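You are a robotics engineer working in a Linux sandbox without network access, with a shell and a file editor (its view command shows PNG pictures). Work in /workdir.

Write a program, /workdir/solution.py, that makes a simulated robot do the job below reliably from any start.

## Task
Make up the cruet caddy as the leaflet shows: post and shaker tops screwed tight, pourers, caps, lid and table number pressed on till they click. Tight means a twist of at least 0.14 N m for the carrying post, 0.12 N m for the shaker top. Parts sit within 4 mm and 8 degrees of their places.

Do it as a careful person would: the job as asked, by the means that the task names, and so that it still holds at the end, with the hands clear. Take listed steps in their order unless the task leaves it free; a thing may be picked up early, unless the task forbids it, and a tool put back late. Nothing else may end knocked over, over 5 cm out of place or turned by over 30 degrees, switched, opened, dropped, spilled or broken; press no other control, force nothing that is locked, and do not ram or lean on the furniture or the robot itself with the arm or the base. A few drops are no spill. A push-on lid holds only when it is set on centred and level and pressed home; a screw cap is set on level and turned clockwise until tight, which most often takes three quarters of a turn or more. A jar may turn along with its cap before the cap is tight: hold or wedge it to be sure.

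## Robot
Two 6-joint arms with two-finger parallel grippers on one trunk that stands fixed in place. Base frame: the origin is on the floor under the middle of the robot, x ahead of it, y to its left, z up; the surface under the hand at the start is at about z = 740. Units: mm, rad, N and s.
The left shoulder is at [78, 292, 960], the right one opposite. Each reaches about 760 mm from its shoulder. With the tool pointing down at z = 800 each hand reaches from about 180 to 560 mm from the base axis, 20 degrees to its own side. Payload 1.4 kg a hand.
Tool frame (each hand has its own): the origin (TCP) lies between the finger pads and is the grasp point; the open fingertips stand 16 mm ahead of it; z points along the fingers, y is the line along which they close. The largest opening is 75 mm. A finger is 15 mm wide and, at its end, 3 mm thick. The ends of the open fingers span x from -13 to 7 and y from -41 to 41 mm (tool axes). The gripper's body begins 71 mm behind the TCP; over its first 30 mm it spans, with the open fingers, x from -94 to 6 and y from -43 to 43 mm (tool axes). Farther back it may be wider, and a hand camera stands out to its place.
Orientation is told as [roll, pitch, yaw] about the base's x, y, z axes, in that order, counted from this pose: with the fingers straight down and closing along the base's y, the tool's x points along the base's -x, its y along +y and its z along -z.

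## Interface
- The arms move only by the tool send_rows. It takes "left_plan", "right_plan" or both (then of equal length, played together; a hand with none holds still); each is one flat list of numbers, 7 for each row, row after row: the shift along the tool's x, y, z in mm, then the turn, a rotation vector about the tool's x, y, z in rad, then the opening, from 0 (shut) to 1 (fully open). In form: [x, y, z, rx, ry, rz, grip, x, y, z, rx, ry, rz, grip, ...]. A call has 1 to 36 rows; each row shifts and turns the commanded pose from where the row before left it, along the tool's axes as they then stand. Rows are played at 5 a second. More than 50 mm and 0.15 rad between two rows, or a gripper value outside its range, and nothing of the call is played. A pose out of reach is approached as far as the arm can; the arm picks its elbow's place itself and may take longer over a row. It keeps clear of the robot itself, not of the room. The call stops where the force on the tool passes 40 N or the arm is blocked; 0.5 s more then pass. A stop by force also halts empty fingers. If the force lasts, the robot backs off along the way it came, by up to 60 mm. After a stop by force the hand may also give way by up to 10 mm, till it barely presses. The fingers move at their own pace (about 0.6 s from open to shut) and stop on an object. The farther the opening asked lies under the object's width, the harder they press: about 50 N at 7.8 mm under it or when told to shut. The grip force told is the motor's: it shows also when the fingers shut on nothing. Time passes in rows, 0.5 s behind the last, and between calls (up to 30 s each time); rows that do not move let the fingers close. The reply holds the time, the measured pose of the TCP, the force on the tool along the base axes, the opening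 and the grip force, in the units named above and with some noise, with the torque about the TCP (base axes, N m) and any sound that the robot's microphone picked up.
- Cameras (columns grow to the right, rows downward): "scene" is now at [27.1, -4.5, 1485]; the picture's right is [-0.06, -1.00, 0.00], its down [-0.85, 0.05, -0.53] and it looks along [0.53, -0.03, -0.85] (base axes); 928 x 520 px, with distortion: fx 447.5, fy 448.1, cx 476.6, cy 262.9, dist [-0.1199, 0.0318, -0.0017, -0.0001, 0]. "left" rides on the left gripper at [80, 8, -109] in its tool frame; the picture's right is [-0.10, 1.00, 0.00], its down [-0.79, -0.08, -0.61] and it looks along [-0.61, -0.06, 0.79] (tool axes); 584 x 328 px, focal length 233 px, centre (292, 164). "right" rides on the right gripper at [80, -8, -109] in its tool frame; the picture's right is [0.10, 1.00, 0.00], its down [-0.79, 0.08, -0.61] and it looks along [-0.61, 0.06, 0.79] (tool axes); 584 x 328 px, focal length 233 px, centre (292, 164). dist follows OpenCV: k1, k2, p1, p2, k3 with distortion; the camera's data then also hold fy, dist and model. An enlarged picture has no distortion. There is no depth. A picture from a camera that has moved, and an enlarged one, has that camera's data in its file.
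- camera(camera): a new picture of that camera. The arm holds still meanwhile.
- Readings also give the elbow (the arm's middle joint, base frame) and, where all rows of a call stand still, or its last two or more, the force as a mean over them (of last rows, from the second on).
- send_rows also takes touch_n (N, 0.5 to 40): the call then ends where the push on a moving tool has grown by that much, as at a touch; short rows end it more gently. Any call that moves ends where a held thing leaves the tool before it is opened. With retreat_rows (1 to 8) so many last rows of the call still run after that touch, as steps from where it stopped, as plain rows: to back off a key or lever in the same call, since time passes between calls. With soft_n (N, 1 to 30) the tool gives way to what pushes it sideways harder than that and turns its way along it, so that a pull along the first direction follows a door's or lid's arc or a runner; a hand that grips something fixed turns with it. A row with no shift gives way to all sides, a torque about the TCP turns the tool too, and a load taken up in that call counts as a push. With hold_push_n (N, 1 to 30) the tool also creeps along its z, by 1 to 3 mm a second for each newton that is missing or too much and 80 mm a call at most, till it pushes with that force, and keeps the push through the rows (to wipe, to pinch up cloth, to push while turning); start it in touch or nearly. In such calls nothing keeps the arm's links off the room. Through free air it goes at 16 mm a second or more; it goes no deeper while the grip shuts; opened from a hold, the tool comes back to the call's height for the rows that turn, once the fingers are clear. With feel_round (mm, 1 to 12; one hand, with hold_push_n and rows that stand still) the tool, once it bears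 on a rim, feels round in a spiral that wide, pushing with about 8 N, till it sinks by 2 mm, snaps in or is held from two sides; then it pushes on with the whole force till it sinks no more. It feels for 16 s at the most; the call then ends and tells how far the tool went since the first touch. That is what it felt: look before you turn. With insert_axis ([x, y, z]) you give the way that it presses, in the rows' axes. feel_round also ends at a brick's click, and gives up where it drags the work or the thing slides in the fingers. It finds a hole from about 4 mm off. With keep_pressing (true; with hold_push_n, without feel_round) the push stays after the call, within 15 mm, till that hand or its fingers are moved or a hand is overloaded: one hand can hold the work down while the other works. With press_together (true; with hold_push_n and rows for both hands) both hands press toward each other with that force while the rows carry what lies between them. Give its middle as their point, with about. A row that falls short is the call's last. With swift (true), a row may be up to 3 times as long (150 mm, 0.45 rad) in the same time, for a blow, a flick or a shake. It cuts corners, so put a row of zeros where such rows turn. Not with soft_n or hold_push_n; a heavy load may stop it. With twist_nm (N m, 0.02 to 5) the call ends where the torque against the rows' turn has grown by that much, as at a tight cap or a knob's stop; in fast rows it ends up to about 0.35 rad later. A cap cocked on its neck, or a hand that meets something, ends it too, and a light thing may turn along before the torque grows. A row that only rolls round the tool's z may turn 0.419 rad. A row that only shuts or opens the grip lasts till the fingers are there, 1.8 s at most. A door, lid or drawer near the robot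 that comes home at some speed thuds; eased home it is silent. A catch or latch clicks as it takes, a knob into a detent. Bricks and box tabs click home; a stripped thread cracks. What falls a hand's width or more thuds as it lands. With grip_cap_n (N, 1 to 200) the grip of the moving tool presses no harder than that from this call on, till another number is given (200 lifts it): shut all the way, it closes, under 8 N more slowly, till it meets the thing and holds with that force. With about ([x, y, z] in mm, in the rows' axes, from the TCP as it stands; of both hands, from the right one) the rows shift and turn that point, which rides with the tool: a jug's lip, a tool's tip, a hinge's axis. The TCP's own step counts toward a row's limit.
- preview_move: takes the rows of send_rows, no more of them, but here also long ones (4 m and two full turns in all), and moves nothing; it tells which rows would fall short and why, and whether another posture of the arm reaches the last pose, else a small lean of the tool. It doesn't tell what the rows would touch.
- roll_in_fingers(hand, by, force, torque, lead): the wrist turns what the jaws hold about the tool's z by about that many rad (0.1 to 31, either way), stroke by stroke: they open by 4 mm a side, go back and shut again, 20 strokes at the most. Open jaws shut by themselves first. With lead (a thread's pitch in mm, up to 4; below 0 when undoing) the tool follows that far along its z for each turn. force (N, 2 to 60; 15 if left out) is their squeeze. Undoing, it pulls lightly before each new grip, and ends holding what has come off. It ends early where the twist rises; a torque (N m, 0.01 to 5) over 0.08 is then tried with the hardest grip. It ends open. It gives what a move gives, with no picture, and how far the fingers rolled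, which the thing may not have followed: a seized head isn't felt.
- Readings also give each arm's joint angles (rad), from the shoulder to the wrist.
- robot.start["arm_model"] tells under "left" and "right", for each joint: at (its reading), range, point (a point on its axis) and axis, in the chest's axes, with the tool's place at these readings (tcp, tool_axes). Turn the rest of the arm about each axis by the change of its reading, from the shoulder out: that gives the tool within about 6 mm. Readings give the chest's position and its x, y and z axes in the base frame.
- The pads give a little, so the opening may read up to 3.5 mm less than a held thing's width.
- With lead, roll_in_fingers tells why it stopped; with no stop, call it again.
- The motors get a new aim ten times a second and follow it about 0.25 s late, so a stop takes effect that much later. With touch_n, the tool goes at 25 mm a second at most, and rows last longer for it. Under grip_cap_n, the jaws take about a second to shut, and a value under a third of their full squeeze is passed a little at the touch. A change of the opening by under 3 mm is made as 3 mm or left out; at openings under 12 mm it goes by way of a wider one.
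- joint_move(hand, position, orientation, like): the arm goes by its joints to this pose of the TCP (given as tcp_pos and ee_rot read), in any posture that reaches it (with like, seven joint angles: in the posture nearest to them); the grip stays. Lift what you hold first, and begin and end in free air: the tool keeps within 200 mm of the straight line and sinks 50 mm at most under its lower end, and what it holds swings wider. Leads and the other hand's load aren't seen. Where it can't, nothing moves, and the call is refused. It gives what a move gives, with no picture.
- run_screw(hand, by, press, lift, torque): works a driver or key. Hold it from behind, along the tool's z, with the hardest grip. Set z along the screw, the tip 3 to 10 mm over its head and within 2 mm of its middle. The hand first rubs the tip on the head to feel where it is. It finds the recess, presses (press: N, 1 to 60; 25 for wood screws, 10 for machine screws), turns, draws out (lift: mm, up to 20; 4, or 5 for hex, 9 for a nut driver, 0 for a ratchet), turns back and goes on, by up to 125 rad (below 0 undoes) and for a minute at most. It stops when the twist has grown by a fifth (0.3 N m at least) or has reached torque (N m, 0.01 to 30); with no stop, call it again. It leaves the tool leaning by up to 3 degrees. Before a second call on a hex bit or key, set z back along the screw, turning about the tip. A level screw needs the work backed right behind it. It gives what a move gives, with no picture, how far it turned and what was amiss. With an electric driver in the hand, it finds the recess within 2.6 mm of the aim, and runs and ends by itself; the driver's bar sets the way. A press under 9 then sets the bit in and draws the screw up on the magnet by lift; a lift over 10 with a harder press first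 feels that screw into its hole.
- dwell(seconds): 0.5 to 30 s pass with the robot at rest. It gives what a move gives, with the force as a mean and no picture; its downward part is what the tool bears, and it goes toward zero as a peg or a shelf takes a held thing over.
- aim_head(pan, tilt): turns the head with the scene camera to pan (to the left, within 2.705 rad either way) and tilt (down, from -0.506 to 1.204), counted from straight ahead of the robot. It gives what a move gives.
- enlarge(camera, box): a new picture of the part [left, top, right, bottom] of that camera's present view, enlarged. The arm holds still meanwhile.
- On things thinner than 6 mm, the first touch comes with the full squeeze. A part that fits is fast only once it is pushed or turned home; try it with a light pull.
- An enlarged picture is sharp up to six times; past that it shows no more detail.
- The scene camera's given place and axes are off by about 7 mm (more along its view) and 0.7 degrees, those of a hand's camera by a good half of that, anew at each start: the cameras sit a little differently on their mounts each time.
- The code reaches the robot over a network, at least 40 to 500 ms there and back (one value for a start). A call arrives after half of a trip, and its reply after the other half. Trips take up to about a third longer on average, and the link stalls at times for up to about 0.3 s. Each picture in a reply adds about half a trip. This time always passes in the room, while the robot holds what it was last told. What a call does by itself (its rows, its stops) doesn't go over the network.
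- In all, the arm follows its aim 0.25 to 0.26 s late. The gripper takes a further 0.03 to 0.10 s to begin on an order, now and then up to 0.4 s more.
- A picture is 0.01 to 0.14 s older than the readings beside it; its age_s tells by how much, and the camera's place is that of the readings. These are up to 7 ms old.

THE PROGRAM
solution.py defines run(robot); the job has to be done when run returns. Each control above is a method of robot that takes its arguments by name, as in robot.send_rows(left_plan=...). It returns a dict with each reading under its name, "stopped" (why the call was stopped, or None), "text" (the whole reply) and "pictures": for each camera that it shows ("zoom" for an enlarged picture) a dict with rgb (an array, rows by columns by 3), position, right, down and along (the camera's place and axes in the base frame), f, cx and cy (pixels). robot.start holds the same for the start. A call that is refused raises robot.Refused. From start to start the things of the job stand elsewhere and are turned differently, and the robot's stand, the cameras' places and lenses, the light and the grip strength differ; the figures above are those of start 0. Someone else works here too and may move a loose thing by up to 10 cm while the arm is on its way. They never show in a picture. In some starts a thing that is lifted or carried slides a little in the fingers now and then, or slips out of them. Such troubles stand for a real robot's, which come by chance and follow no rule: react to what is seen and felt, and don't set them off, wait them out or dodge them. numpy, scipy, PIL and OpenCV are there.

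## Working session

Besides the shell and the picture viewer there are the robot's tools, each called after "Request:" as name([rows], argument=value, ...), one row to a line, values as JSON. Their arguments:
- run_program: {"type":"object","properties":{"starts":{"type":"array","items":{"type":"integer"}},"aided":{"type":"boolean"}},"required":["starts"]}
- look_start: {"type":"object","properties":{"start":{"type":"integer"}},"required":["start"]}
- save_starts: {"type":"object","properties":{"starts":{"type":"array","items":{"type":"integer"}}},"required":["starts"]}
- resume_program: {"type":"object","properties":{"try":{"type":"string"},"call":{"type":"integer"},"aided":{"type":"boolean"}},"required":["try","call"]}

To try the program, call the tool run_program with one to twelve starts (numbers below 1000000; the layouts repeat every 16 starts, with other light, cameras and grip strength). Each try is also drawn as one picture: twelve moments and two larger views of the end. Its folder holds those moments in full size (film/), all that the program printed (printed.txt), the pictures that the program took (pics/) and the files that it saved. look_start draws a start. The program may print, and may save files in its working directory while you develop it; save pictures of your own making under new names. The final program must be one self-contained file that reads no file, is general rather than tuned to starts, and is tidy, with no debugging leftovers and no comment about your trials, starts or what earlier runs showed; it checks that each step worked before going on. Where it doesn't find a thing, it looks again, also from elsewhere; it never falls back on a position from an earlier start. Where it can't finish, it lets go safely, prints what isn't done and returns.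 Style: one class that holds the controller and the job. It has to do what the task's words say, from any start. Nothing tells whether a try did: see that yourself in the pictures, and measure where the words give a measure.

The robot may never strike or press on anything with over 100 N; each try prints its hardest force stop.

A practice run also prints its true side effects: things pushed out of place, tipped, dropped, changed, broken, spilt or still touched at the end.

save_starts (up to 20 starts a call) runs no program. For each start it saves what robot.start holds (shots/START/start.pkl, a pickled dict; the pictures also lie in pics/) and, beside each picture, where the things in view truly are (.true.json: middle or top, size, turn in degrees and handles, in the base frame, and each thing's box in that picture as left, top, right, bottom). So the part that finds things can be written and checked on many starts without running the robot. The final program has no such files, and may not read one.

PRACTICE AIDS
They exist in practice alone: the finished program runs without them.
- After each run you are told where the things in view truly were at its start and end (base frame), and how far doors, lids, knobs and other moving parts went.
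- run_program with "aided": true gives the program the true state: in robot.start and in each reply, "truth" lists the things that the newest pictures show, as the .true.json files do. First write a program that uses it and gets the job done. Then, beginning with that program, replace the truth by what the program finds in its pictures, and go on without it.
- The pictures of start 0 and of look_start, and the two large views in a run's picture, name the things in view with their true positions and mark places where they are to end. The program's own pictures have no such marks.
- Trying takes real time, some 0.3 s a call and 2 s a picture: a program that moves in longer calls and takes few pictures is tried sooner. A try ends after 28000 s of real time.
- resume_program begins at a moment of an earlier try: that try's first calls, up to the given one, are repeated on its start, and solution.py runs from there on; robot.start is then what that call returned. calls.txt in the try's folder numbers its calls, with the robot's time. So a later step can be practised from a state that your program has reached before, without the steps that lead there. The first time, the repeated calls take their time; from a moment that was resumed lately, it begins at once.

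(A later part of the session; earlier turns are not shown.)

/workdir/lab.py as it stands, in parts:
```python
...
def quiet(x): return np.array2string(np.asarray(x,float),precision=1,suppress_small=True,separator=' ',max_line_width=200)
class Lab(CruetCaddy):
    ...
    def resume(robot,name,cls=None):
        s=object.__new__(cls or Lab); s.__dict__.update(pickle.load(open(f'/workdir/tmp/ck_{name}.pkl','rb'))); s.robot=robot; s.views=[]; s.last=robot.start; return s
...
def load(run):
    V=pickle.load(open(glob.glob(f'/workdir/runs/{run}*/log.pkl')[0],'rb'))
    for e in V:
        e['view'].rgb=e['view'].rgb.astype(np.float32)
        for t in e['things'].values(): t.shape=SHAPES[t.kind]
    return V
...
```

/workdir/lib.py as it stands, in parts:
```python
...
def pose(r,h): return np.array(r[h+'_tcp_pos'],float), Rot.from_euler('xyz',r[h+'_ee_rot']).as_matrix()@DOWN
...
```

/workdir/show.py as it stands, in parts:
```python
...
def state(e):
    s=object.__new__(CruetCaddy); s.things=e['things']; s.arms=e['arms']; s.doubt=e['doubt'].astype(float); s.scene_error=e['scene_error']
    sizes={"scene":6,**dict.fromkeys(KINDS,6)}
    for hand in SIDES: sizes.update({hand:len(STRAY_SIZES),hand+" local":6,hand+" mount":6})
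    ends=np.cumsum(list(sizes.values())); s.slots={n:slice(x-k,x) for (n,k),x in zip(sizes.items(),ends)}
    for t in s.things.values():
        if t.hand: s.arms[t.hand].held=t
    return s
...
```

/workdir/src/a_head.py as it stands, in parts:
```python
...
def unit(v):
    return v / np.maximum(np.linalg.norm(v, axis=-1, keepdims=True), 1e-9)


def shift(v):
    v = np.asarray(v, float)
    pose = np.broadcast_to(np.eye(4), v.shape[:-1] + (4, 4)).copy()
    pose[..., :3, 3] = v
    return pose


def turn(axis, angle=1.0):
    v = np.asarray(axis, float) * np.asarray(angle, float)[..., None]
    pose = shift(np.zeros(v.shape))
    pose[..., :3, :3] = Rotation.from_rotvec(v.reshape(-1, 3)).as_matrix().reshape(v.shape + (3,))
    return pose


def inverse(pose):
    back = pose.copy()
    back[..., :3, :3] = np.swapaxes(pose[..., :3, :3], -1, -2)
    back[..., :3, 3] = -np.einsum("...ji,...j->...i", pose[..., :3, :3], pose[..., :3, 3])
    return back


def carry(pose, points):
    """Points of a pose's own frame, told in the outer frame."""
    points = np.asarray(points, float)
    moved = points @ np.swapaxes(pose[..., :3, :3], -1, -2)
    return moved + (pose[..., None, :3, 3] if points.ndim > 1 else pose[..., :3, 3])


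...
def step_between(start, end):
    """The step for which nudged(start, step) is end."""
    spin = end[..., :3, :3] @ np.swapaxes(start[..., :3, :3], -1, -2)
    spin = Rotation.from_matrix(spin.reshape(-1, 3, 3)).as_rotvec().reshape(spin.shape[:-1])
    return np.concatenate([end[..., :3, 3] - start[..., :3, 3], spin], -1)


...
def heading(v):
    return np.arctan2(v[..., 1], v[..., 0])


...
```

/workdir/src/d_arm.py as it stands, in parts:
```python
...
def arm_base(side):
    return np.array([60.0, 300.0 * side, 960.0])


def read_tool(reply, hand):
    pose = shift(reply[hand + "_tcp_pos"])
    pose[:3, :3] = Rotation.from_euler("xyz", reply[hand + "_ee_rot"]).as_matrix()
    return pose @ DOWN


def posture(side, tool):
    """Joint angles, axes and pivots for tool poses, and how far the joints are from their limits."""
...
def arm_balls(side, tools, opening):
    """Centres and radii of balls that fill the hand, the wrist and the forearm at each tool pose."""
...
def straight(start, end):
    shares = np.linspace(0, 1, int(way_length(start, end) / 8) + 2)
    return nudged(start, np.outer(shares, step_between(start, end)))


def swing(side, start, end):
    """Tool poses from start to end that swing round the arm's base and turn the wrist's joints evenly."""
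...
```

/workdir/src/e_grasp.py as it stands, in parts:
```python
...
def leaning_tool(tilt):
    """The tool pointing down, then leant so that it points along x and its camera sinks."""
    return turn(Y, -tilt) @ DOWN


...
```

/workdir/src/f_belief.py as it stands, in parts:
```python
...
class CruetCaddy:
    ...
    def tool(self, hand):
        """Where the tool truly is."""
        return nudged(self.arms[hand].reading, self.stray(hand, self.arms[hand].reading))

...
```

Request:
resume_program(try="017_start0", call=136, aided=true)

```text
start 0: the program ran to its end; ended at 309 s after 53 calls; force stops 0; side effects: none; picture: runs/019_start0/film.png
truly, at the start (base frame, mm): cruet caddy block middle [440.0, 117.0, 761.0], turned -3.0 degrees; ceramic oil cruet middle [513.0, 350.0, 796.0], turned -136.0 degrees; ceramic vinegar cruet middle [651.0, 146.0, 796.0], turned 83.0 degrees; salt shaker middle [507.0, 520.0, 771.0], turned -100.0 degrees; pepper shaker middle [668.0, 269.0, 771.0], turned -124.0 degrees; toothpick pot middle [326.0, 256.0, 774.0], turned 72.0 degrees; napkin pack middle [679.0, 76.0, 782.0], turned -168.0 degrees; tapas menu middle [675.0, -120.0, 806.0], turned -117.0 degrees; carrying post middle [557.0, -383.0, 818.0], turned -91.0 degrees; table number middle [333.0, -435.0, 752.0], turned 167.0 degrees; steel pourer middle [480.0, -51.0, 751.0], turned -61.0 degrees; pourer cap middle [489.0, -239.0, 747.0], turned 79.0 degrees; steel pourer middle [662.0, -255.0, 751.0], turned 69.0 degrees; pourer cap middle [344.0, -281.0, 747.0], turned 25.0 degrees; shaker top middle [517.0, 242.0, 749.0], turned -98.0 degrees; shaker top middle [339.0, 440.0, 749.0], turned 41.0 degrees
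truly, at the end (base frame, mm): cruet caddy block middle [439.0, 117.0, 761.0], turned -2.0 degrees; ceramic oil cruet middle [513.0, 350.0, 796.0], turned -136.0 degrees; ceramic vinegar cruet middle [651.0, 146.0, 796.0], turned 83.0 degrees; salt shaker middle [507.0, 520.0, 771.0], turned -100.0 degrees; pepper shaker middle [668.0, 269.0, 771.0], turned -124.0 degrees; toothpick pot middle [326.0, 256.0, 774.0], turned 72.0 degrees; napkin pack middle [679.0, 76.0, 782.0], turned -168.0 degrees; tapas menu middle [675.0, -120.0, 806.0], turned -117.0 degrees; carrying post middle [440.0, 125.0, 844.0], turned -33.0 degrees; steel pourer middle [480.0, -51.0, 751.0], turned -61.0 degrees; pourer cap middle [489.0, -239.0, 747.0], turned 79.0 degrees; shaker top middle [517.0, 242.0, 749.0], turned -98.0 degrees; shaker top middle [339.0, 440.0, 749.0], turned 41.0 degrees; toothpick pot lid middle [539.0, 455.0, 755.0], turned 6.0 degrees; card foot middle [675.0, -120.0, 750.0], turned -117.0 degrees
   #137 STOP send_rows stopped in row 11 (left hand): the torque grew by the amount asked; the commanded pose is now the measured one
number cost 2.7 ('right', 40, '[ 4.4 -0.8 21.4]')
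  #153 taken at[ -99.2 -579.    72.8] F[-0.3, -0.3, -2.8] M[0.01, -0.03, 0.04] w0.0 g37.6 
  #172 poised at[ -0.3   7.4 181.5] F[6.6, 8.2, 3.2] M[-0.1, 0.01, 0.04] w0.0 g37.0 
number: no truth | post: true-est[-0.2 -0.2  0. ] tilt 0 yaw -33.0 z[770.0, 918.0]
CHECKPOINT number 174
  #175 touch at[ -0.9   8.2 184.3] F[2.3, 1.2, 1.2] M[-0.03, 0.01, 0.01] w0.0 g37.4 stopped in row 1 (right hand): the force on the tool changed by as much as was asked; the commanded pose now lies on the row's line, as far along as the tool got
number: no truth
  #177 push at[ -1.    7.6 179.6] F[2.0, 3.5, 2.2] M[-0.06, 0.04, -0.05] w0.0 g37.4 
[] number: no truth
  #179 push at[ -1.1   8.5 176.9] F[3.7, 3.6, 2.6] M[-0.02, 0.04, -0.01] w0.0 g37.7 
[] number: no truth
  #181 push at[ -1.4   8.2 172.5] F[6.4, 7.4, 2.0] M[-0.06, 0.0, 0.01] w0.0 g37.3 
[] number: no truth
  #183 push at[ -1.1   7.6 169.8] F[4.5, 4.7, 1.3] M[-0.04, 0.04, -0.01] w0.0 g37.1 
[] number: no truth
  #185 push at[ -0.9   8.  166.7] F[-5.2, -5.4, -2.0] M[-0.03, -0.03, -0.02] w0.0 g37.0 
[] number: no truth
number: no truth
189 308.5
```

```bash
cd /workdir && ./py -c "
from lab import *
V=load('019'); print([(e['n'],e['view'].camera) for e in V][:12])
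for e in V[:4]: print([ (t['name'],t['centre']) for t in e['truth'] if 'number' in t['name']], e['things']['number'].pose[:3,3])
" && K=1 C=2 ./py show.py 019 145:number 146:number 148:number 157:
```

```text
[(142, 'right'), (143, 'right'), (145, 'right'), (155, 'right'), (156, 'right'), (157, 'scene'), (165, 'right'), (166, 'right'), (167, 'scene'), (173, 'scene'), (176, 'scene'), (178, 'scene')]
[('table number', [333.0, -435.0, 752.0])] [ 333. -435.  740.]
[('table number', [333.0, -435.0, 752.0])] [ 333. -435.  740.]
[('table number', [333.0, -435.0, 752.0])] [ 332.97 -434.96  740.  ]
[('table number', [333.0, -435.0, 752.0])] [431.65  64.46 952.28]
145 number 278 0.8 0.3 [-0.5  0.2  0.4  0.  -0.  -0. ]Traceback (most recent call last):
  File "/workdir/show.py", line 14, in <module>
    n,*names=a.split(':'); e=V[int(n)]; s=state(e); v=e['view']; names=[x.replace('_',' ') for x in names[0].split(',')] if names else []; F=[]
                             ~^^^^^^^^
KeyError: 146
```

```bash
cd /workdir && K=1 C=2 ./py show.py 019 143:number 145:number 155:number 157: && sed -n 140,156p runs/019_start0/calls.txt
```

```text
143 number 221 0.82 0.5 [-1.2  0.5  0.7 -0.   0.  -0.1]
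145 number 278 0.8 0.3 [-0.5  0.2  0.4  0.  -0.  -0. ]
155 number 73 0.23 0.8 [-0.8  0.2 -0.2  0.1  0.4 -0. ]Traceback (most recent call last):
  File "/workdir/show.py", line 16, in <module>
    f=s.sight(v,s.things[nm])
                ~~~~~~~~^^^^
KeyError: ''
```

View /workdir/runs/019_start0/film.png

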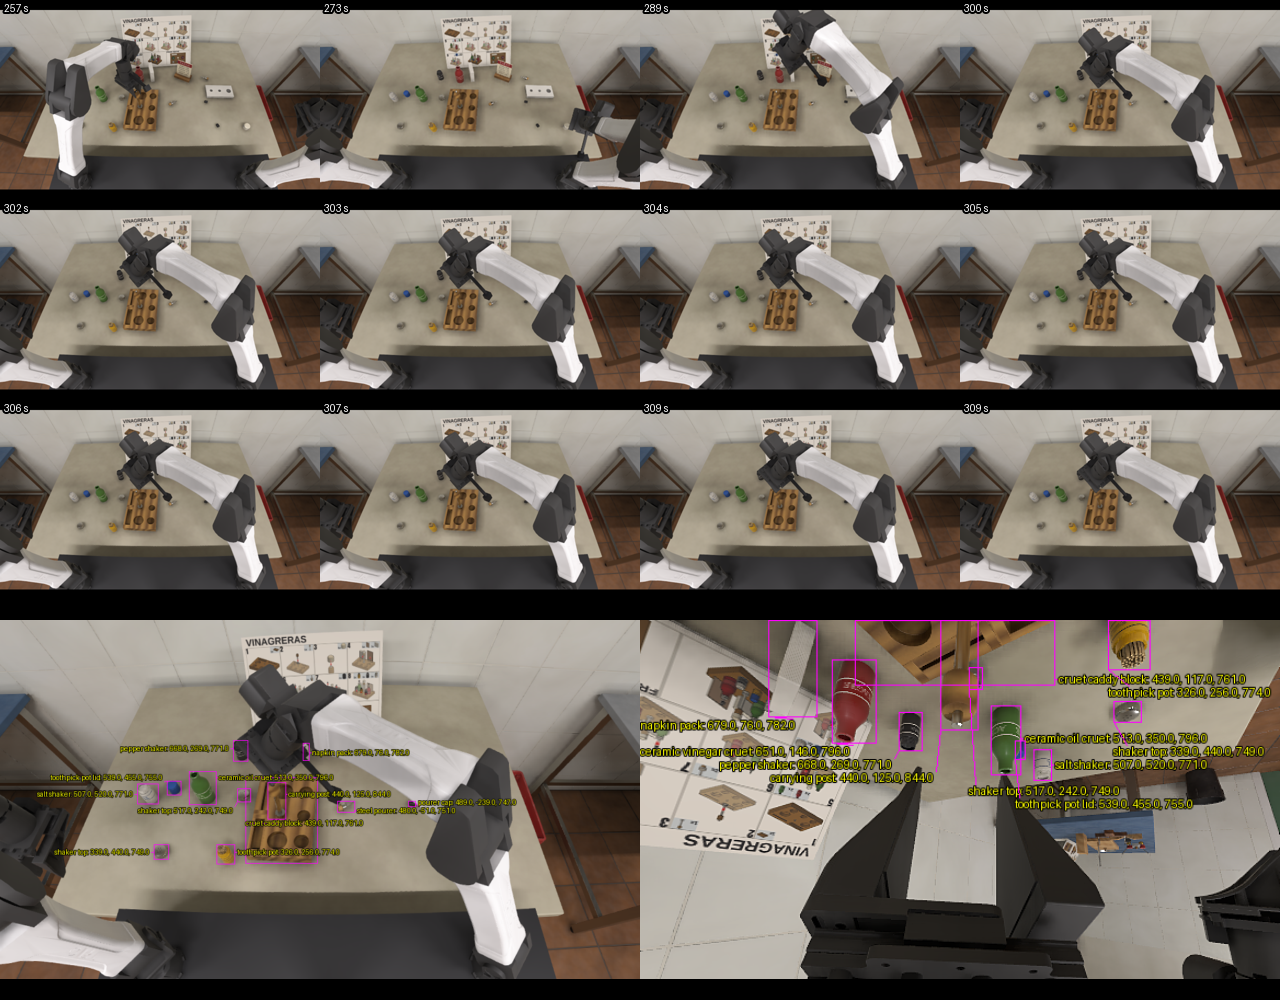

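```bash
cd /workdir && sed -i "s/if names else \[\]; F/if names and names[0] else []; F/" show.py && ./py -c "
from show import *
V={e['n']:e for e in load('019')}
for n in (143,145,155):
    s=state(V[n]); t=s.things['number']; print(n,s.tool('right')[:3,3],s.tool('right')[:3,2],t.pose[:3,3],t.hand and inverse(t.in_hand)[:3,3],s.arms['right'].width,s.arms['right'].opening,s.things['block'].pose[:3,2], posture(-1,s.arms['right'].reading).angles)
" && sed -n 143,156p runs/019_start0/calls.txt | tr '\n' ';' ; K=1 C=2 ./py show.py 019 143:number 145:number 155:number 157:
```

```text
143 [ 289.62 -438.11  819.6 ] [ 0.51 -0.25 -0.82] [ 333. -435.  740.] None 51.7 52 [ 0. -0.  1.] [ 0.48 -0.03  2.66 -0.01  1.56  0.21]
145 [ 290.12 -438.35  819.25] [ 0.51 -0.25 -0.82] [ 332.97 -434.96  740.  ] None 51.7 52 [ 0. -0.  1.] [ 0.48 -0.03  2.66 -0.01  1.56  0.21]
155 [ 413.36   40.9  1033.31] [ 0.3   0.36 -0.88] [431.65  64.46 952.28] [38.51 -5.65 77.08] 0.0 0.0 [ 0. -0.  1.] [-0.73  0.94  0.24  1.55  1.62  0.11]
143 273.7 s enlarge;144 274.5 s send_rows;145 274.6 s enlarge;146 275.7 s send_rows;147 276.5 s send_rows;148 277.2 s send_rows;149 278.1 s send_rows;150 278.9 s send_rows;151 279.7 s send_rows;152 280.9 s send_rows;153 282.9 s send_rows;154 288.7 s send_rows;155 288.8 s camera;156 289.0 s enlarge;143 number 221 0.82 0.5 [-1.2  0.5  0.7 -0.   0.  -0.1]
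145 number 278 0.8 0.3 [-0.5  0.2  0.4  0.  -0.  -0. ]
155 number 73 0.23 0.8 [-0.8  0.2 -0.2  0.1  0.4 -0. ]
```

```bash
cd /workdir && cat > solution.py <<'EOF'
import sys; sys.path.insert(0,'/workdir')
from lab import *
def run(robot):
    s=Lab.resume(robot,'tight'); h='right'; a=s.arms[h]
    a.reading=a.aim=read_tool(robot.start,h); print(robot.start['text'][:300]); print(robot.start[h+'_joint angles'])
    def prev(T):
        st=step_between(np.eye(4),inverse(a.reading)@T); return robot.preview_move(right_plan=[*map(float,st),0.7])
    r=prev(shift([30,0,-60])@a.reading); print({k:v for k,v in r.items() if k not in('truth','arm_model')})
    for tilt in (0,20,40,60,-20):
        for z in (760,820,900):
            o=[]
            for rad in range(120,400,20):
                T=shift(arm_base(-1))@turn(Z,-.4)@shift([rad,0,z-960])@leaning_tool(tilt*DEG); r=prev(T); p=posture(-1,T)
                if 'short' not in r['text'] or 'no row' in r['text'].lower(): o.append(f'{rad} ok q{quiet(p.angles[1:4])} wrist{quiet((p.pivots[3]-arm_base(-1)))}'); break
                last=r['text']
            print(tilt,z,o,last[-130:] if z==760 else '')
EOF
```

```text
(no output)
```

Request:
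resume_program(try="019_start0", call=144)

```text
start 0: the program ran to its end; ended at 283 s after 103 calls; force stops 0; side effects: none; picture: runs/020_start0/film.png
truly, at the start (base frame, mm): cruet caddy block middle [440.0, 117.0, 761.0], turned -3.0 degrees; ceramic oil cruet middle [513.0, 350.0, 796.0], turned -136.0 degrees; ceramic vinegar cruet middle [651.0, 146.0, 796.0], turned 83.0 degrees; salt shaker middle [507.0, 520.0, 771.0], turned -100.0 degrees; pepper shaker middle [668.0, 269.0, 771.0], turned -124.0 degrees; toothpick pot middle [326.0, 256.0, 774.0], turned 72.0 degrees; napkin pack middle [679.0, 76.0, 782.0], turned -168.0 degrees; tapas menu middle [675.0, -120.0, 806.0], turned -117.0 degrees; carrying post middle [557.0, -383.0, 818.0], turned -91.0 degrees; table number middle [333.0, -435.0, 752.0], turned 167.0 degrees; steel pourer middle [480.0, -51.0, 751.0], turned -61.0 degrees; pourer cap middle [489.0, -239.0, 747.0], turned 79.0 degrees; steel pourer middle [662.0, -255.0, 751.0], turned 69.0 degrees; pourer cap middle [344.0, -281.0, 747.0], turned 25.0 degrees; shaker top middle [517.0, 242.0, 749.0], turned -98.0 degrees; shaker top middle [339.0, 440.0, 749.0], turned 41.0 degrees
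truly, at the end (base frame, mm): cruet caddy block middle [439.0, 117.0, 761.0], turned -2.0 degrees; ceramic oil cruet middle [513.0, 350.0, 796.0], turned -136.0 degrees; ceramic vinegar cruet middle [651.0, 146.0, 796.0], turned 83.0 degrees; salt shaker middle [507.0, 520.0, 771.0], turned -100.0 degrees; pepper shaker middle [668.0, 269.0, 771.0], turned -124.0 degrees; toothpick pot middle [326.0, 256.0, 774.0], turned 72.0 degrees; napkin pack middle [679.0, 76.0, 782.0], turned -168.0 degrees; tapas menu middle [675.0, -120.0, 806.0], turned -117.0 degrees; carrying post middle [440.0, 125.0, 844.0], turned -33.0 degrees; table number middle [333.0, -435.0, 752.0], turned 167.0 degrees; steel pourer middle [480.0, -51.0, 751.0], turned -61.0 degrees; pourer cap middle [489.0, -239.0, 747.0], turned 79.0 degrees; steel pourer middle [662.0, -255.0, 751.0], turned 69.0 degrees; pourer cap middle [344.0, -281.0, 747.0], turned 25.0 degrees; shaker top middle [517.0, 242.0, 749.0], turned -98.0 degrees; shaker top middle [339.0, 440.0, 749.0], turned 41.0 degrees
clock: 274.5
left_tcp_pos: [194.8, 520.8, 980.9]
left_ee_rot: [0.056, 0.021, 0.031]
left_force: [1.9, 1.9, -0.2]
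left_torque: [-0.04, 0.02, 0.03]
left_width: 45.6
left_grip_force: 0.1
left_joint angles: [-0.862, 0.024, 0.0, 1.801, 1.288, 1.623, -0.833]
left_elbow: [77.0, 319.9, 1223.9]
right_tcp_pos
[-0.478, -0.03, 0.0, 2.663, -0.017, 1.58, -0.211]
{'stopped': None, 'text': "right hand would fall short: row 1 (row 1: the arm would meet the robot's body; short by 67.0 mm and 0.0 rad; another posture of the arm reaches the last pose)", 'right hand would fall short': "row 1 (row 1: the arm would meet the robot's body; short by 67.0 mm and 0.0 rad; another posture of the arm reaches the last pose)", 'pictures': {}}
0 760 ['180 ok q[0.3 2.6 0.3] wrist[206.3 -87.2  40.3]']  1 (row 1: the arm would meet the robot's body; short by 110.0 mm and 0.489 rad; another posture of the arm reaches the last pose)
0 820 ['180 ok q[0.  2.5 0.6] wrist[206.3 -87.2 100.3]'] 
0 900 ['160 ok q[-0.2  2.3  1. ] wrist[187.9 -79.4 180.3]'] 
20 760 ['300 ok q[0.4 2.4 0. ] wrist[ 238.7 -100.9   40.9]'] w 1 (row 1: the arm would meet the robot's body; short by 59.0 mm and 0.227 rad; another posture of the arm reaches the last pose)
20 820 ['180 ok q[-0.3  2.8  0.3] wrist[128.2 -54.2 100.9]'] 
20 900 ['220 ok q[-0.3  2.4  0.7] wrist[165.  -69.8 180.9]'] 
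40 760 []  1 (row 1: the arm would meet the robot's body; short by 129.0 mm and 0.227 rad; another posture of the arm reaches the last pose)
40 820 ['300 ok q[-0.   2.7 -0.2] wrist[165.1 -69.8  72.4]'] 
40 900 ['240 ok q[-0.6  2.7  0.4] wrist[109.8 -46.4 152.4]'] 
60 760 []  1 (row 1: the arm would meet the robot's body; short by 129.0 mm and 0.559 rad; another posture of the arm reaches the last pose)
60 820 [] 
60 900 ['240 ok q[-0.9  3.   0. ] wrist[ 49.6 -21.   98.3]'] 
-20 760 ['140 ok q[0.5 2.4 0.6] wrist[ 242.7 -102.6   10.8]']  no clear posture reaches the last pose from here; it does with the tool turned by [-0.227, 0.105, 0.087] rad about the base axes)
-20 820 ['140 ok q[0.3 2.4 0.9] wrist[ 242.7 -102.6   70.8]'] 
-20 900 ['120 ok q[-0.   2.3  1.2] wrist[224.3 -94.8 150.8]']
```

```bash
cd /workdir && cat > solution.py <<'EOF'
import sys; sys.path.insert(0,'/workdir')
from lab import *
import re
def run(robot):
    s=Lab(robot); out=[]; rng=np.random.default_rng(1)
    for h,side in SIDES.items():
        a=s.arms[h]; n=0
        while n<150:
            P=np.array([rng.uniform(150,420),rng.uniform(-100,680)*side,rng.uniform(745,900)])
            T=shift(P)@turn(Z,heading(P-arm_base(side))+rng.uniform(-.6,.6))@leaning_tool(rng.uniform(-.5,1.3))@turn(Z,rng.normal(0,.7))
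            A=shift([110,0,60])@T; B=shift([-60,0,0])@T
            way=np.concatenate([swing(side,a.reading,A),straight(A,B)])
            if posture(side,way).margin.min()<.05: continue
            w=swing(side,a.reading,A); w=np.concatenate([w[np.linspace(0,len(w)-1,5).astype(int)],B[None]])
            st=step_between(np.eye(4),inverse(w[:-1])@w[1:]); r=robot.preview_move(**{h+'_plan':np.c_[st,np.full(5,.7)].ravel().tolist()}); n+=1
            out.append((side,A,B,r['text']))
    pickle.dump(out,open('/workdir/tmp/prev.pkl','wb'))
EOF
```

```text
(no output)
```

Request:
run_program(starts=[0], aided=true)

```text
start 0: the program ran to its end; ended at 25 s after 300 calls; force stops 0; side effects: none; picture: runs/021_start0/film.png
truly, at the start (base frame, mm): cruet caddy block middle [440.0, 117.0, 761.0], turned -3.0 degrees; ceramic oil cruet middle [513.0, 350.0, 796.0], turned -136.0 degrees; ceramic vinegar cruet middle [651.0, 146.0, 796.0], turned 83.0 degrees; salt shaker middle [507.0, 520.0, 771.0], turned -100.0 degrees; pepper shaker middle [668.0, 269.0, 771.0], turned -124.0 degrees; toothpick pot middle [326.0, 256.0, 774.0], turned 72.0 degrees; napkin pack middle [679.0, 76.0, 782.0], turned -168.0 degrees; tapas menu middle [675.0, -120.0, 806.0], turned -117.0 degrees; carrying post middle [557.0, -383.0, 818.0], turned -91.0 degrees; table number middle [333.0, -435.0, 752.0], turned 167.0 degrees; steel pourer middle [480.0, -51.0, 751.0], turned -61.0 degrees; pourer cap middle [489.0, -239.0, 747.0], turned 79.0 degrees; steel pourer middle [662.0, -255.0, 751.0], turned 69.0 degrees; pourer cap middle [344.0, -281.0, 747.0], turned 25.0 degrees; shaker top middle [517.0, 242.0, 749.0], turned -98.0 degrees; shaker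 top middle [339.0, 440.0, 749.0], turned 41.0 degrees
truly, at the end (base frame, mm): cruet caddy block middle [440.0, 117.0, 761.0], turned -3.0 degrees; ceramic oil cruet middle [513.0, 350.0, 796.0], turned -136.0 degrees; ceramic vinegar cruet middle [651.0, 146.0, 796.0], turned 83.0 degrees; salt shaker middle [507.0, 520.0, 771.0], turned -100.0 degrees; pepper shaker middle [668.0, 269.0, 771.0], turned -124.0 degrees; toothpick pot middle [326.0, 256.0, 774.0], turned 72.0 degrees; napkin pack middle [679.0, 76.0, 782.0], turned -168.0 degrees; tapas menu middle [675.0, -120.0, 806.0], turned -117.0 degrees; carrying post middle [557.0, -383.0, 818.0], turned -91.0 degrees; table number middle [333.0, -435.0, 752.0], turned 167.0 degrees; steel pourer middle [480.0, -51.0, 751.0], turned -61.0 degrees; pourer cap middle [489.0, -239.0, 747.0], turned 79.0 degrees; steel pourer middle [662.0, -255.0, 751.0], turned 69.0 degrees; pourer cap middle [344.0, -281.0, 747.0], turned 25.0 degrees; shaker top middle [517.0, 242.0, 749.0], turned -98.0 degrees; shaker top middle [339.0, 440.0, 749.0], turned 41.0 degrees
```

```bash
cd /workdir && cat > tmp/prev.py <<'EOF'
from lab import *
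import re
O=pickle.load(open('tmp/prev.pkl','rb')); from collections import Counter
print(Counter(re.sub(r'[-\d.]+','#',t)[:110] for *_,t in O).most_common(6))
hits=[];free=[]
for side,A,B,t in O:
    m=re.search(r"short: row 5 \(row 5: the arm would meet the robot's body; short by ([\d.]+) mm",t)
    if m:
        d=float(m[1]); T=shift(unit((A-B)[:3,3])*d)@B; hits.append((side,T,d))
    elif 'short' not in t or 'no row' in t: free.append((side,B))
print(len(hits),len(free))
def low(side,T,ztop):
    c,r=arm_balls(side,T[None],52); c=c[0]; m=c[:,2]-r<ztop; i=np.flatnonzero(m)[(c[m,0]-r[m]).argmin()]; return c[i],r[i]
for side,T,d in sorted(hits,key=lambda x:abs(x[1][1,3]))[::2]:
    c,r=low(side,T,880); print(side,round(d),quiet(T[:3,3]),quiet(c),round(r,1),round(c[0]-r),end=' | ')
print(sorted((round(c[0]-r),round(c[1]),round(c[2])) for side,T in free for c,r in [low(side,T,880)])[:25])
EOF
./py tmp/prev.py
```

```text
[('every row is in reach', 177), ("left hand would fall short: row # (row #: the arm would meet the robot's body; short by # mm and # rad; no cle", 65), ("right hand would fall short: row # (row #: the arm would meet the robot's body; short by # mm and # rad; no cl", 51), ('right hand would fall short: row #, # (row #: the arm would meet the other arm; short by # mm and # rad; no cl', 5), ("left hand would fall short: row #, # (row #: the arm would meet the robot's body; short by # mm and # rad; no ", 1), ('right hand would fall short: row # (row #: the arm would meet the other arm; short by # mm and # rad; another ', 1)]
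116 177
-1 29 [253.3  -2.5 851.8] [178.2 -34.  886.9] 14.0 164 | 1 93 [278.1  -8.7 857.2] [171.9  93.7 837.2] 19.0 153 | -1 67 [348.   13.3 814.3] [163.3 -93.6 904.5] 50.0 113 | -1 135 [266.2  18.8 808.6] [159.2 -61.  908.9] 35.0 124 | 1 58 [185.2 -19.6 896.6] [153.7 122.2 863.9] 19.0 135 | -1 145 [266.   23.7 867.7] [148.7 -67.9 872.1] 19.0 130 | 1 57 [144.3  26.6 875.6] [112.3  43.3 878.2] 2.8 109 | 1 133 [265.5 -29.  800.3] [168.4  71.8 851.1] 19.0 149 | -1 113 [214.4 -34.3 831.1] [ 169.3 -165.8  884.3] 19.0 150 | -1 54 [225.8 -46.  797.1] [187.5  42.1 848.8] 11.0 177 | 1 18 [289.1 -51.3 880.8] [145.1 -14.  874.6] 19.0 126 | 1 102 [317.2  56.2 819.8] [184.5 123.3 897. ] 35.0 150 | -1 55 [174.1  61.2 880.5] [142.1  58.9 881.2] 3.2 139 | -1 6 [253.8  63.6 822.3] [167.9 -61.  892.7] 35.0 133 | 1 115 [204.2 -69.6 862.7] [166.9 -66.9 885.2] 6.3 161 | -1 10 [316.  -72.4 822.1] [ 173.5 -113.8  835. ] 19.0 155 | 1 49 [185.8  85.5 870.4] [156.7  78.6 882.1] 3.2 153 | 1 89 [213.9 -91.4 873.7] [170.2 -44.5 885.3] 10.3 160 | 1 47 [311.2 -95.7 839.9] [175.3 -39.7 864. ] 19.0 156 | 1 59 [200.6 104.6 880.9] [165.6  95.4 882.5] 2.8 163 | 1 16 [322.6 108.4 794.2] [175.8 126.1 811.9] 19.0 157 | 1 113 [305.4 114.6 790.8] [175.7 166.4 842.3] 19.0 157 | 1 96 [235.4 121.4 825.6] [183.  138.8 870. ] 11.0 172 | -1 97 [ 203.1 -121.9  828.1] [179.1 -91.2 887.3] 11.0 168 | 1 74 [197.6 131.3 822. ] [180.8  95.4 880.7] 11.0 170 | -1 37 [ 214.6 -137.1  845.6] [ 171.2 -128.8  889.5] 10.3 161 | 1 34 [203.8 151.8 850.4] [167.8 141.7 886.7] 8.2 160 | 1 13 [229.  170.  767.6] [189.4  78.9 812.5] 11.0 178 | -1 121 [ 209.3 -188.8  889.4] [ 187.1 -171.6  879.6] 2.2 185 | -1 48 [ 199.4 -191.8  832. ] [ 173.9 -210.5  829.6] 1.7 172 | 1 96 [215.3 193.5 842.2] [172.2 175.2 883.2] 10.3 162 | 1 44 [189.8 202.  896.2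] [189.2 227.7 881.3] 2.2 187 | -1 90 [ 199.  -217.4  880.7] [ 157.3 -216.2  882.3] 3.2 154 | 1 28 [235.6 227.5 882.7] [221.7 202.2 877.2] 2.5 219 | 1 77 [309.3 233.6 789.6] [171.9 259.5 840.7] 19.0 153 | 1 90 [179.2 241.9 782.3] [168.  269.2 770.5] 1.7 166 | -1 70 [ 169.7 -265.4  876.5] [ 140.4 -265.7  878.1] 2.5 138 | 1 38 [203.2 268.7 847. ] [177.6 245.  885.7] 8.2 169 | Traceback (most recent call last):
  File "/workdir/tmp/prev.py", line 15, in <module>
    c,r=low(side,T,880); print(side,round(d),quiet(T[:3,3]),quiet(c),round(r,1),round(c[0]-r),end=' | ')
        ~~~^^^^^^^^^^^^
  File "/workdir/tmp/prev.py", line 13, in low
    c,r=arm_balls(side,T[None],52); c=c[0]; m=c[:,2]-r<ztop; i=np.flatnonzero(m)[(c[m,0]-r[m]).argmin()]; return c[i],r[i]
                                                                                 ~~~~~~~~~~~~~~~~~~~~^^
ValueError: attempt to get argmin of an empty sequence
```

```bash
cd /workdir && cat >> tmp/prev.py <<'EOF'
EOF
sed -i '/^def low/,$d' tmp/prev.py && cat >> tmp/prev.py <<'EOF'
nf=2*len(FINGER_BALLS)
def gaps(side,T,x0,z0,y0=2000):
    c,r=arm_balls(side,T[None],52); c=c[0]; o=np.stack([c[:,0]-x0,c[:,2]-z0,abs(c[:,1])-y0],-1); g=np.linalg.norm(np.maximum(o,0),axis=1)+np.minimum(o.max(1),0)-r
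    return np.array([g[:nf].min(),g[nf:nf+16].min(),g[nf+16:nf+20].min(),g[nf+20:-7].min(),g[-7:-5].min(),g[-5:].min()])
from scipy.optimize import least_squares
def res(p):
    return np.r_[[ (gaps(s,T,150,p[0],p[1])-p[2:]).min() for s,T,d in hits],[min(0,(gaps(s,T,150,p[0],p[1])-p[2:]).min()) for s,T in free]]
f=least_squares(res,[890,400,20,20,10,5,0,0],loss='soft_l1',f_scale=3,diff_step=1e-3); print(f.x); r=res(f.x); print(np.percentile(r[:len(hits)],[0,5,25,50,75,95,100]),np.sort(r[len(hits):])[:8])
for i in np.argsort(-r[:len(hits)])[:6]: s,T,d=hits[i]; print(s,quiet(T[:3,3]),quiet(T[:3,2]),quiet(gaps(s,T,150,*f.x[:2])))
EOF
./py tmp/prev.py | tail -9
```

```text
116 177
[  851.74   421.94    24.18    25.22 -2888.71     7.71     3.18     4.53]
[-20.31 -13.18  -2.89   0.35   3.43  41.58  86.2 ] [-13.77 -11.19  -5.23  -3.93  -3.81  -3.43  -3.4   -1.75]
1 [264.2 375.2 908.9] [ 0.5  0.  -0.8] [111.6 125.4 160.1  93.9 172.6 234.5]
1 [219.8 457.1 915.1] [ 0.3  0.6 -0.7] [ 97.4 117.1 146.4  76.4 157.1 216.9]
1 [242.3 384.9 908.5] [ 0.5  0.1 -0.8] [ 78.  100.6 138.6 105.5 163.5 227.6]
1 [235.6 227.5 882.7] [ 0.2 -0.  -1. ] [ 73.5 107.5 143.  111.  170.  234. ]
1 [273.2 333.7 885.5] [ 0.7 -0.1 -0.7] [ 79.5  83.  118.9  54.2 120.9 182.8]
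-1 [ 246.2 -409.8  883. ] [ 0.5 -0.2 -0.8] [ 69.9  86.4 125.4  70.8 143.2 206.1]
```

```bash
cd /workdir && sed -i '/^nf=/,$d' tmp/prev.py && cat >> tmp/prev.py <<'EOF'
nf=2*len(FINGER_BALLS)
H=[(s,T,*arm_balls(s,T[None],52)) for s,T,d in hits]; F=[(s,T,*arm_balls(s,T[None],52)) for s,T in free]
def gaps(e,x0,z0):
    s,T,c,r=e; c=c[0]; o=np.stack([c[:,0]-x0,c[:,2]-z0],-1); g=np.linalg.norm(np.maximum(o,0),axis=1)+np.minimum(o.max(1),0)-r
    return np.array([g[:nf].min(),g[nf:nf+16].min(),g[nf+16:nf+20].min(),g[nf+20:-7].min(),g[-7:-5].min(),g[-5:].min()])
for z0 in (860,880,893):
    G=np.array([gaps(e,150,z0) for e in H]); g=(G-[22,22,5,5,0,0]).min(1); gf=(np.array([gaps(e,150,z0) for e in F])-[22,22,5,5,0,0]).min(1); print(z0,np.percentile(g,[0,5,25,50,75,90]),np.sort(gf)[:8])
z0=880;G=np.array([gaps(e,150,z0) for e in H]); g=(G-[22,22,5,5,0,0]).min(1)
for i in np.argsort(-g)[:16]:
    s,T,c,r=H[i]; p=posture(s,T); print(round(g[i]),s,quiet(T[:3,3]),'cam',quiet(c[0,-8]),'q',p.angles.round(2),round(hits[i][2]))
EOF
./py tmp/prev.py | tail -19
```

```text
860 [-62.24 -22.39  -4.6   -0.22   3.34  17.66] [-117.36 -107.37 -103.83 -102.64  -91.94  -89.86  -88.77  -88.52]
880 [-62.24 -34.78 -17.13  -4.79   1.78   9.27] [-127.72 -123.83 -117.13 -114.73 -105.79  -99.95  -98.62  -96.52]
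893 [-68.   -38.8  -20.65  -7.93   1.65   6.29] [-136.83 -131.08 -120.44 -117.13 -107.41 -106.23 -102.93 -100.98]
61 1 [264.2 375.2 908.9] cam [127.9 353.3 964.7] q [-0.49 -0.54  2.56  0.59  1.35 -0.13] 103
43 1 [235.6 227.5 882.7] cam [134.3 271.3 982.7] q [ 0.44 -0.3   2.46  0.76  1.64  0.04] 28
39 1 [219.8 457.1 915.1] cam [114.2 358.9 952.5] q [-0.46 -0.65  2.67  0.45  1.99 -0.03] 62
35 1 [242.3 384.9 908.5] cam [137.9 303.1 976.2] q [-0.73 -0.62  2.61  0.64  1.31  0.37] 141
29 -1 [ 246.2 -409.8  883. ] cam [ 143.7 -321.2  944.8] q [ 0.68 -0.53  2.66  0.45  1.71 -0.17] 83
25 1 [227.1 335.  837. ] cam [145.6 297.1 955.7] q [-0.29 -0.09  2.51  0.68  1.55  0.27] 79
23 -1 [ 226.8 -240.6  883.5] cam [ 119.6 -310.5  959.6] q [-0.39 -0.6   2.64  0.68  1.61  0.33] 142
21 1 [273.2 333.7 885.5] cam [132.7 304.  925. ] q [-0.58 -0.6   2.79  0.32  1.06  0.19] 155
16 -1 [ 202.2 -299.3  892.2] cam [ 109.6 -323.5 1006.3] q [-0.05 -0.38  2.47  0.97  1.61  0.28] 83
15 1 [238.3 323.3 824.3] cam [123.3 328.7 918.6] q [-0.23 -0.23  2.68  0.44  1.44 -0.09] 7
14 1 [189.8 202.  896.2] cam [ 79.5 238.4 989.3] q [ 0.42 -0.58  2.58  0.83  1.45  0.41] 44
11 -1 [ 209.3 -188.8  889.4] cam [ 123.9 -268.5  981.8] q [-0.66 -0.4   2.5   0.76  1.59  0.18] 121
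8 1 [187.7 273.  902.4] cam [ 112.4  269.9 1030.8] q [ 0.17 -0.25  2.38  1.11  1.6   0.24] 44
6 -1 [259.4 -36.  797.1] cam [ 243.9 -152.1  889.1] q [-1.04  0.3   2.31  0.17  1.52  0.74] 39
6 1 [229.  170.  767.6] cam [283.6 214.4 898.8] q [ 0.83  0.61  2.1   0.82  1.58 -0.9 ] 13
6 -1 [234.7 -54.2 776.5] cam [ 184.3 -140.1  887.2] q [-1.04  0.45  2.15  0.41  1.48  0.23] 78
```

```bash
cd /workdir && sed -i '/^nf=/,$d' tmp/prev.py && cat >> tmp/prev.py <<'EOF'
K=np.array([(0,35,8,25),(0,-35,8,25),(-7,33,-76,38),(-7,-33,-76,38),(-81,33,-76,38),(-81,-33,-76,38),(85,0,-122,32),(-44,0,-166,50)],float)
def gap(s,T,p):
    c=carry(T,K[:,:3]); d=lambda o:np.linalg.norm(np.maximum(o,0),axis=1)+np.minimum(o.max(1),0)
    return (np.minimum(d(np.c_[c[:,0]-150,abs(c[:,1])-p[0],c[:,2]-p[1]]),d(np.c_[np.hypot(*(c-arm_base(s)).T[:2])-p[2],c[:,2]-p[3]]))-K[:,3]).min()
for p in [(420,860,50,1000),(425,865,58,1020),(430,870,60,1040)]:
    g=np.array([gap(s,T,p) for s,T,d in hits]); f=np.array([gap(s,T,p) for s,T in free]); print(p,np.percentile(g,[0,10,25,50,75,90]),np.sort(g)[-6:],np.sort(f)[:8])
for i in np.argsort(-g)[:4]: s,T,d=hits[i]; print(quiet(T[:3,3]),quiet(T[:3,2]),posture(s,T).angles,d)
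EOF
./py tmp/prev.py | tail -7
```

```text
(420, 860, 50, 1000) [-21.95 -14.76  -6.66  -1.92   5.12   8.9 ] [11.58 12.4  12.47 12.6  13.43 26.16] [-17.43 -16.21 -14.78 -14.34 -13.77 -12.08  -8.84  -6.57]
(425, 865, 58, 1020) [-29.95 -20.4  -10.83  -3.79   2.93   7.12] [ 8.91  8.93  9.42 10.92 13.43 21.22] [-22.43 -21.21 -19.78 -19.34 -18.77 -17.08 -14.57 -13.71]
(430, 870, 60, 1040) [-31.95 -25.07 -13.15  -4.52   0.43   5.88] [ 7.73  8.91  9.42  9.7  13.43 16.22] [-27.43 -26.21 -24.78 -24.34 -23.77 -22.08 -18.48 -16.57]
[216.3  27.4 859.2] [ 0.   0.5 -0.9] [-1.17  0.08  2.37  0.17  1.74  1.46] 78.0
[229.  170.  767.6] [-0.3  0.3 -0.9] [ 0.83  0.61  2.1   0.82  1.58 -0.9 ] 13.0
[ 224.4 -106.   803.4] [-0.1 -0.1 -1. ] [-0.97  0.44  2.07  0.77  1.55  0.5 ] 9.0
[220.  393.2 808.1] [-0.1 -0.1 -1. ] [-0.69  0.17  2.42  0.68  1.58  0.79] 12.0
```

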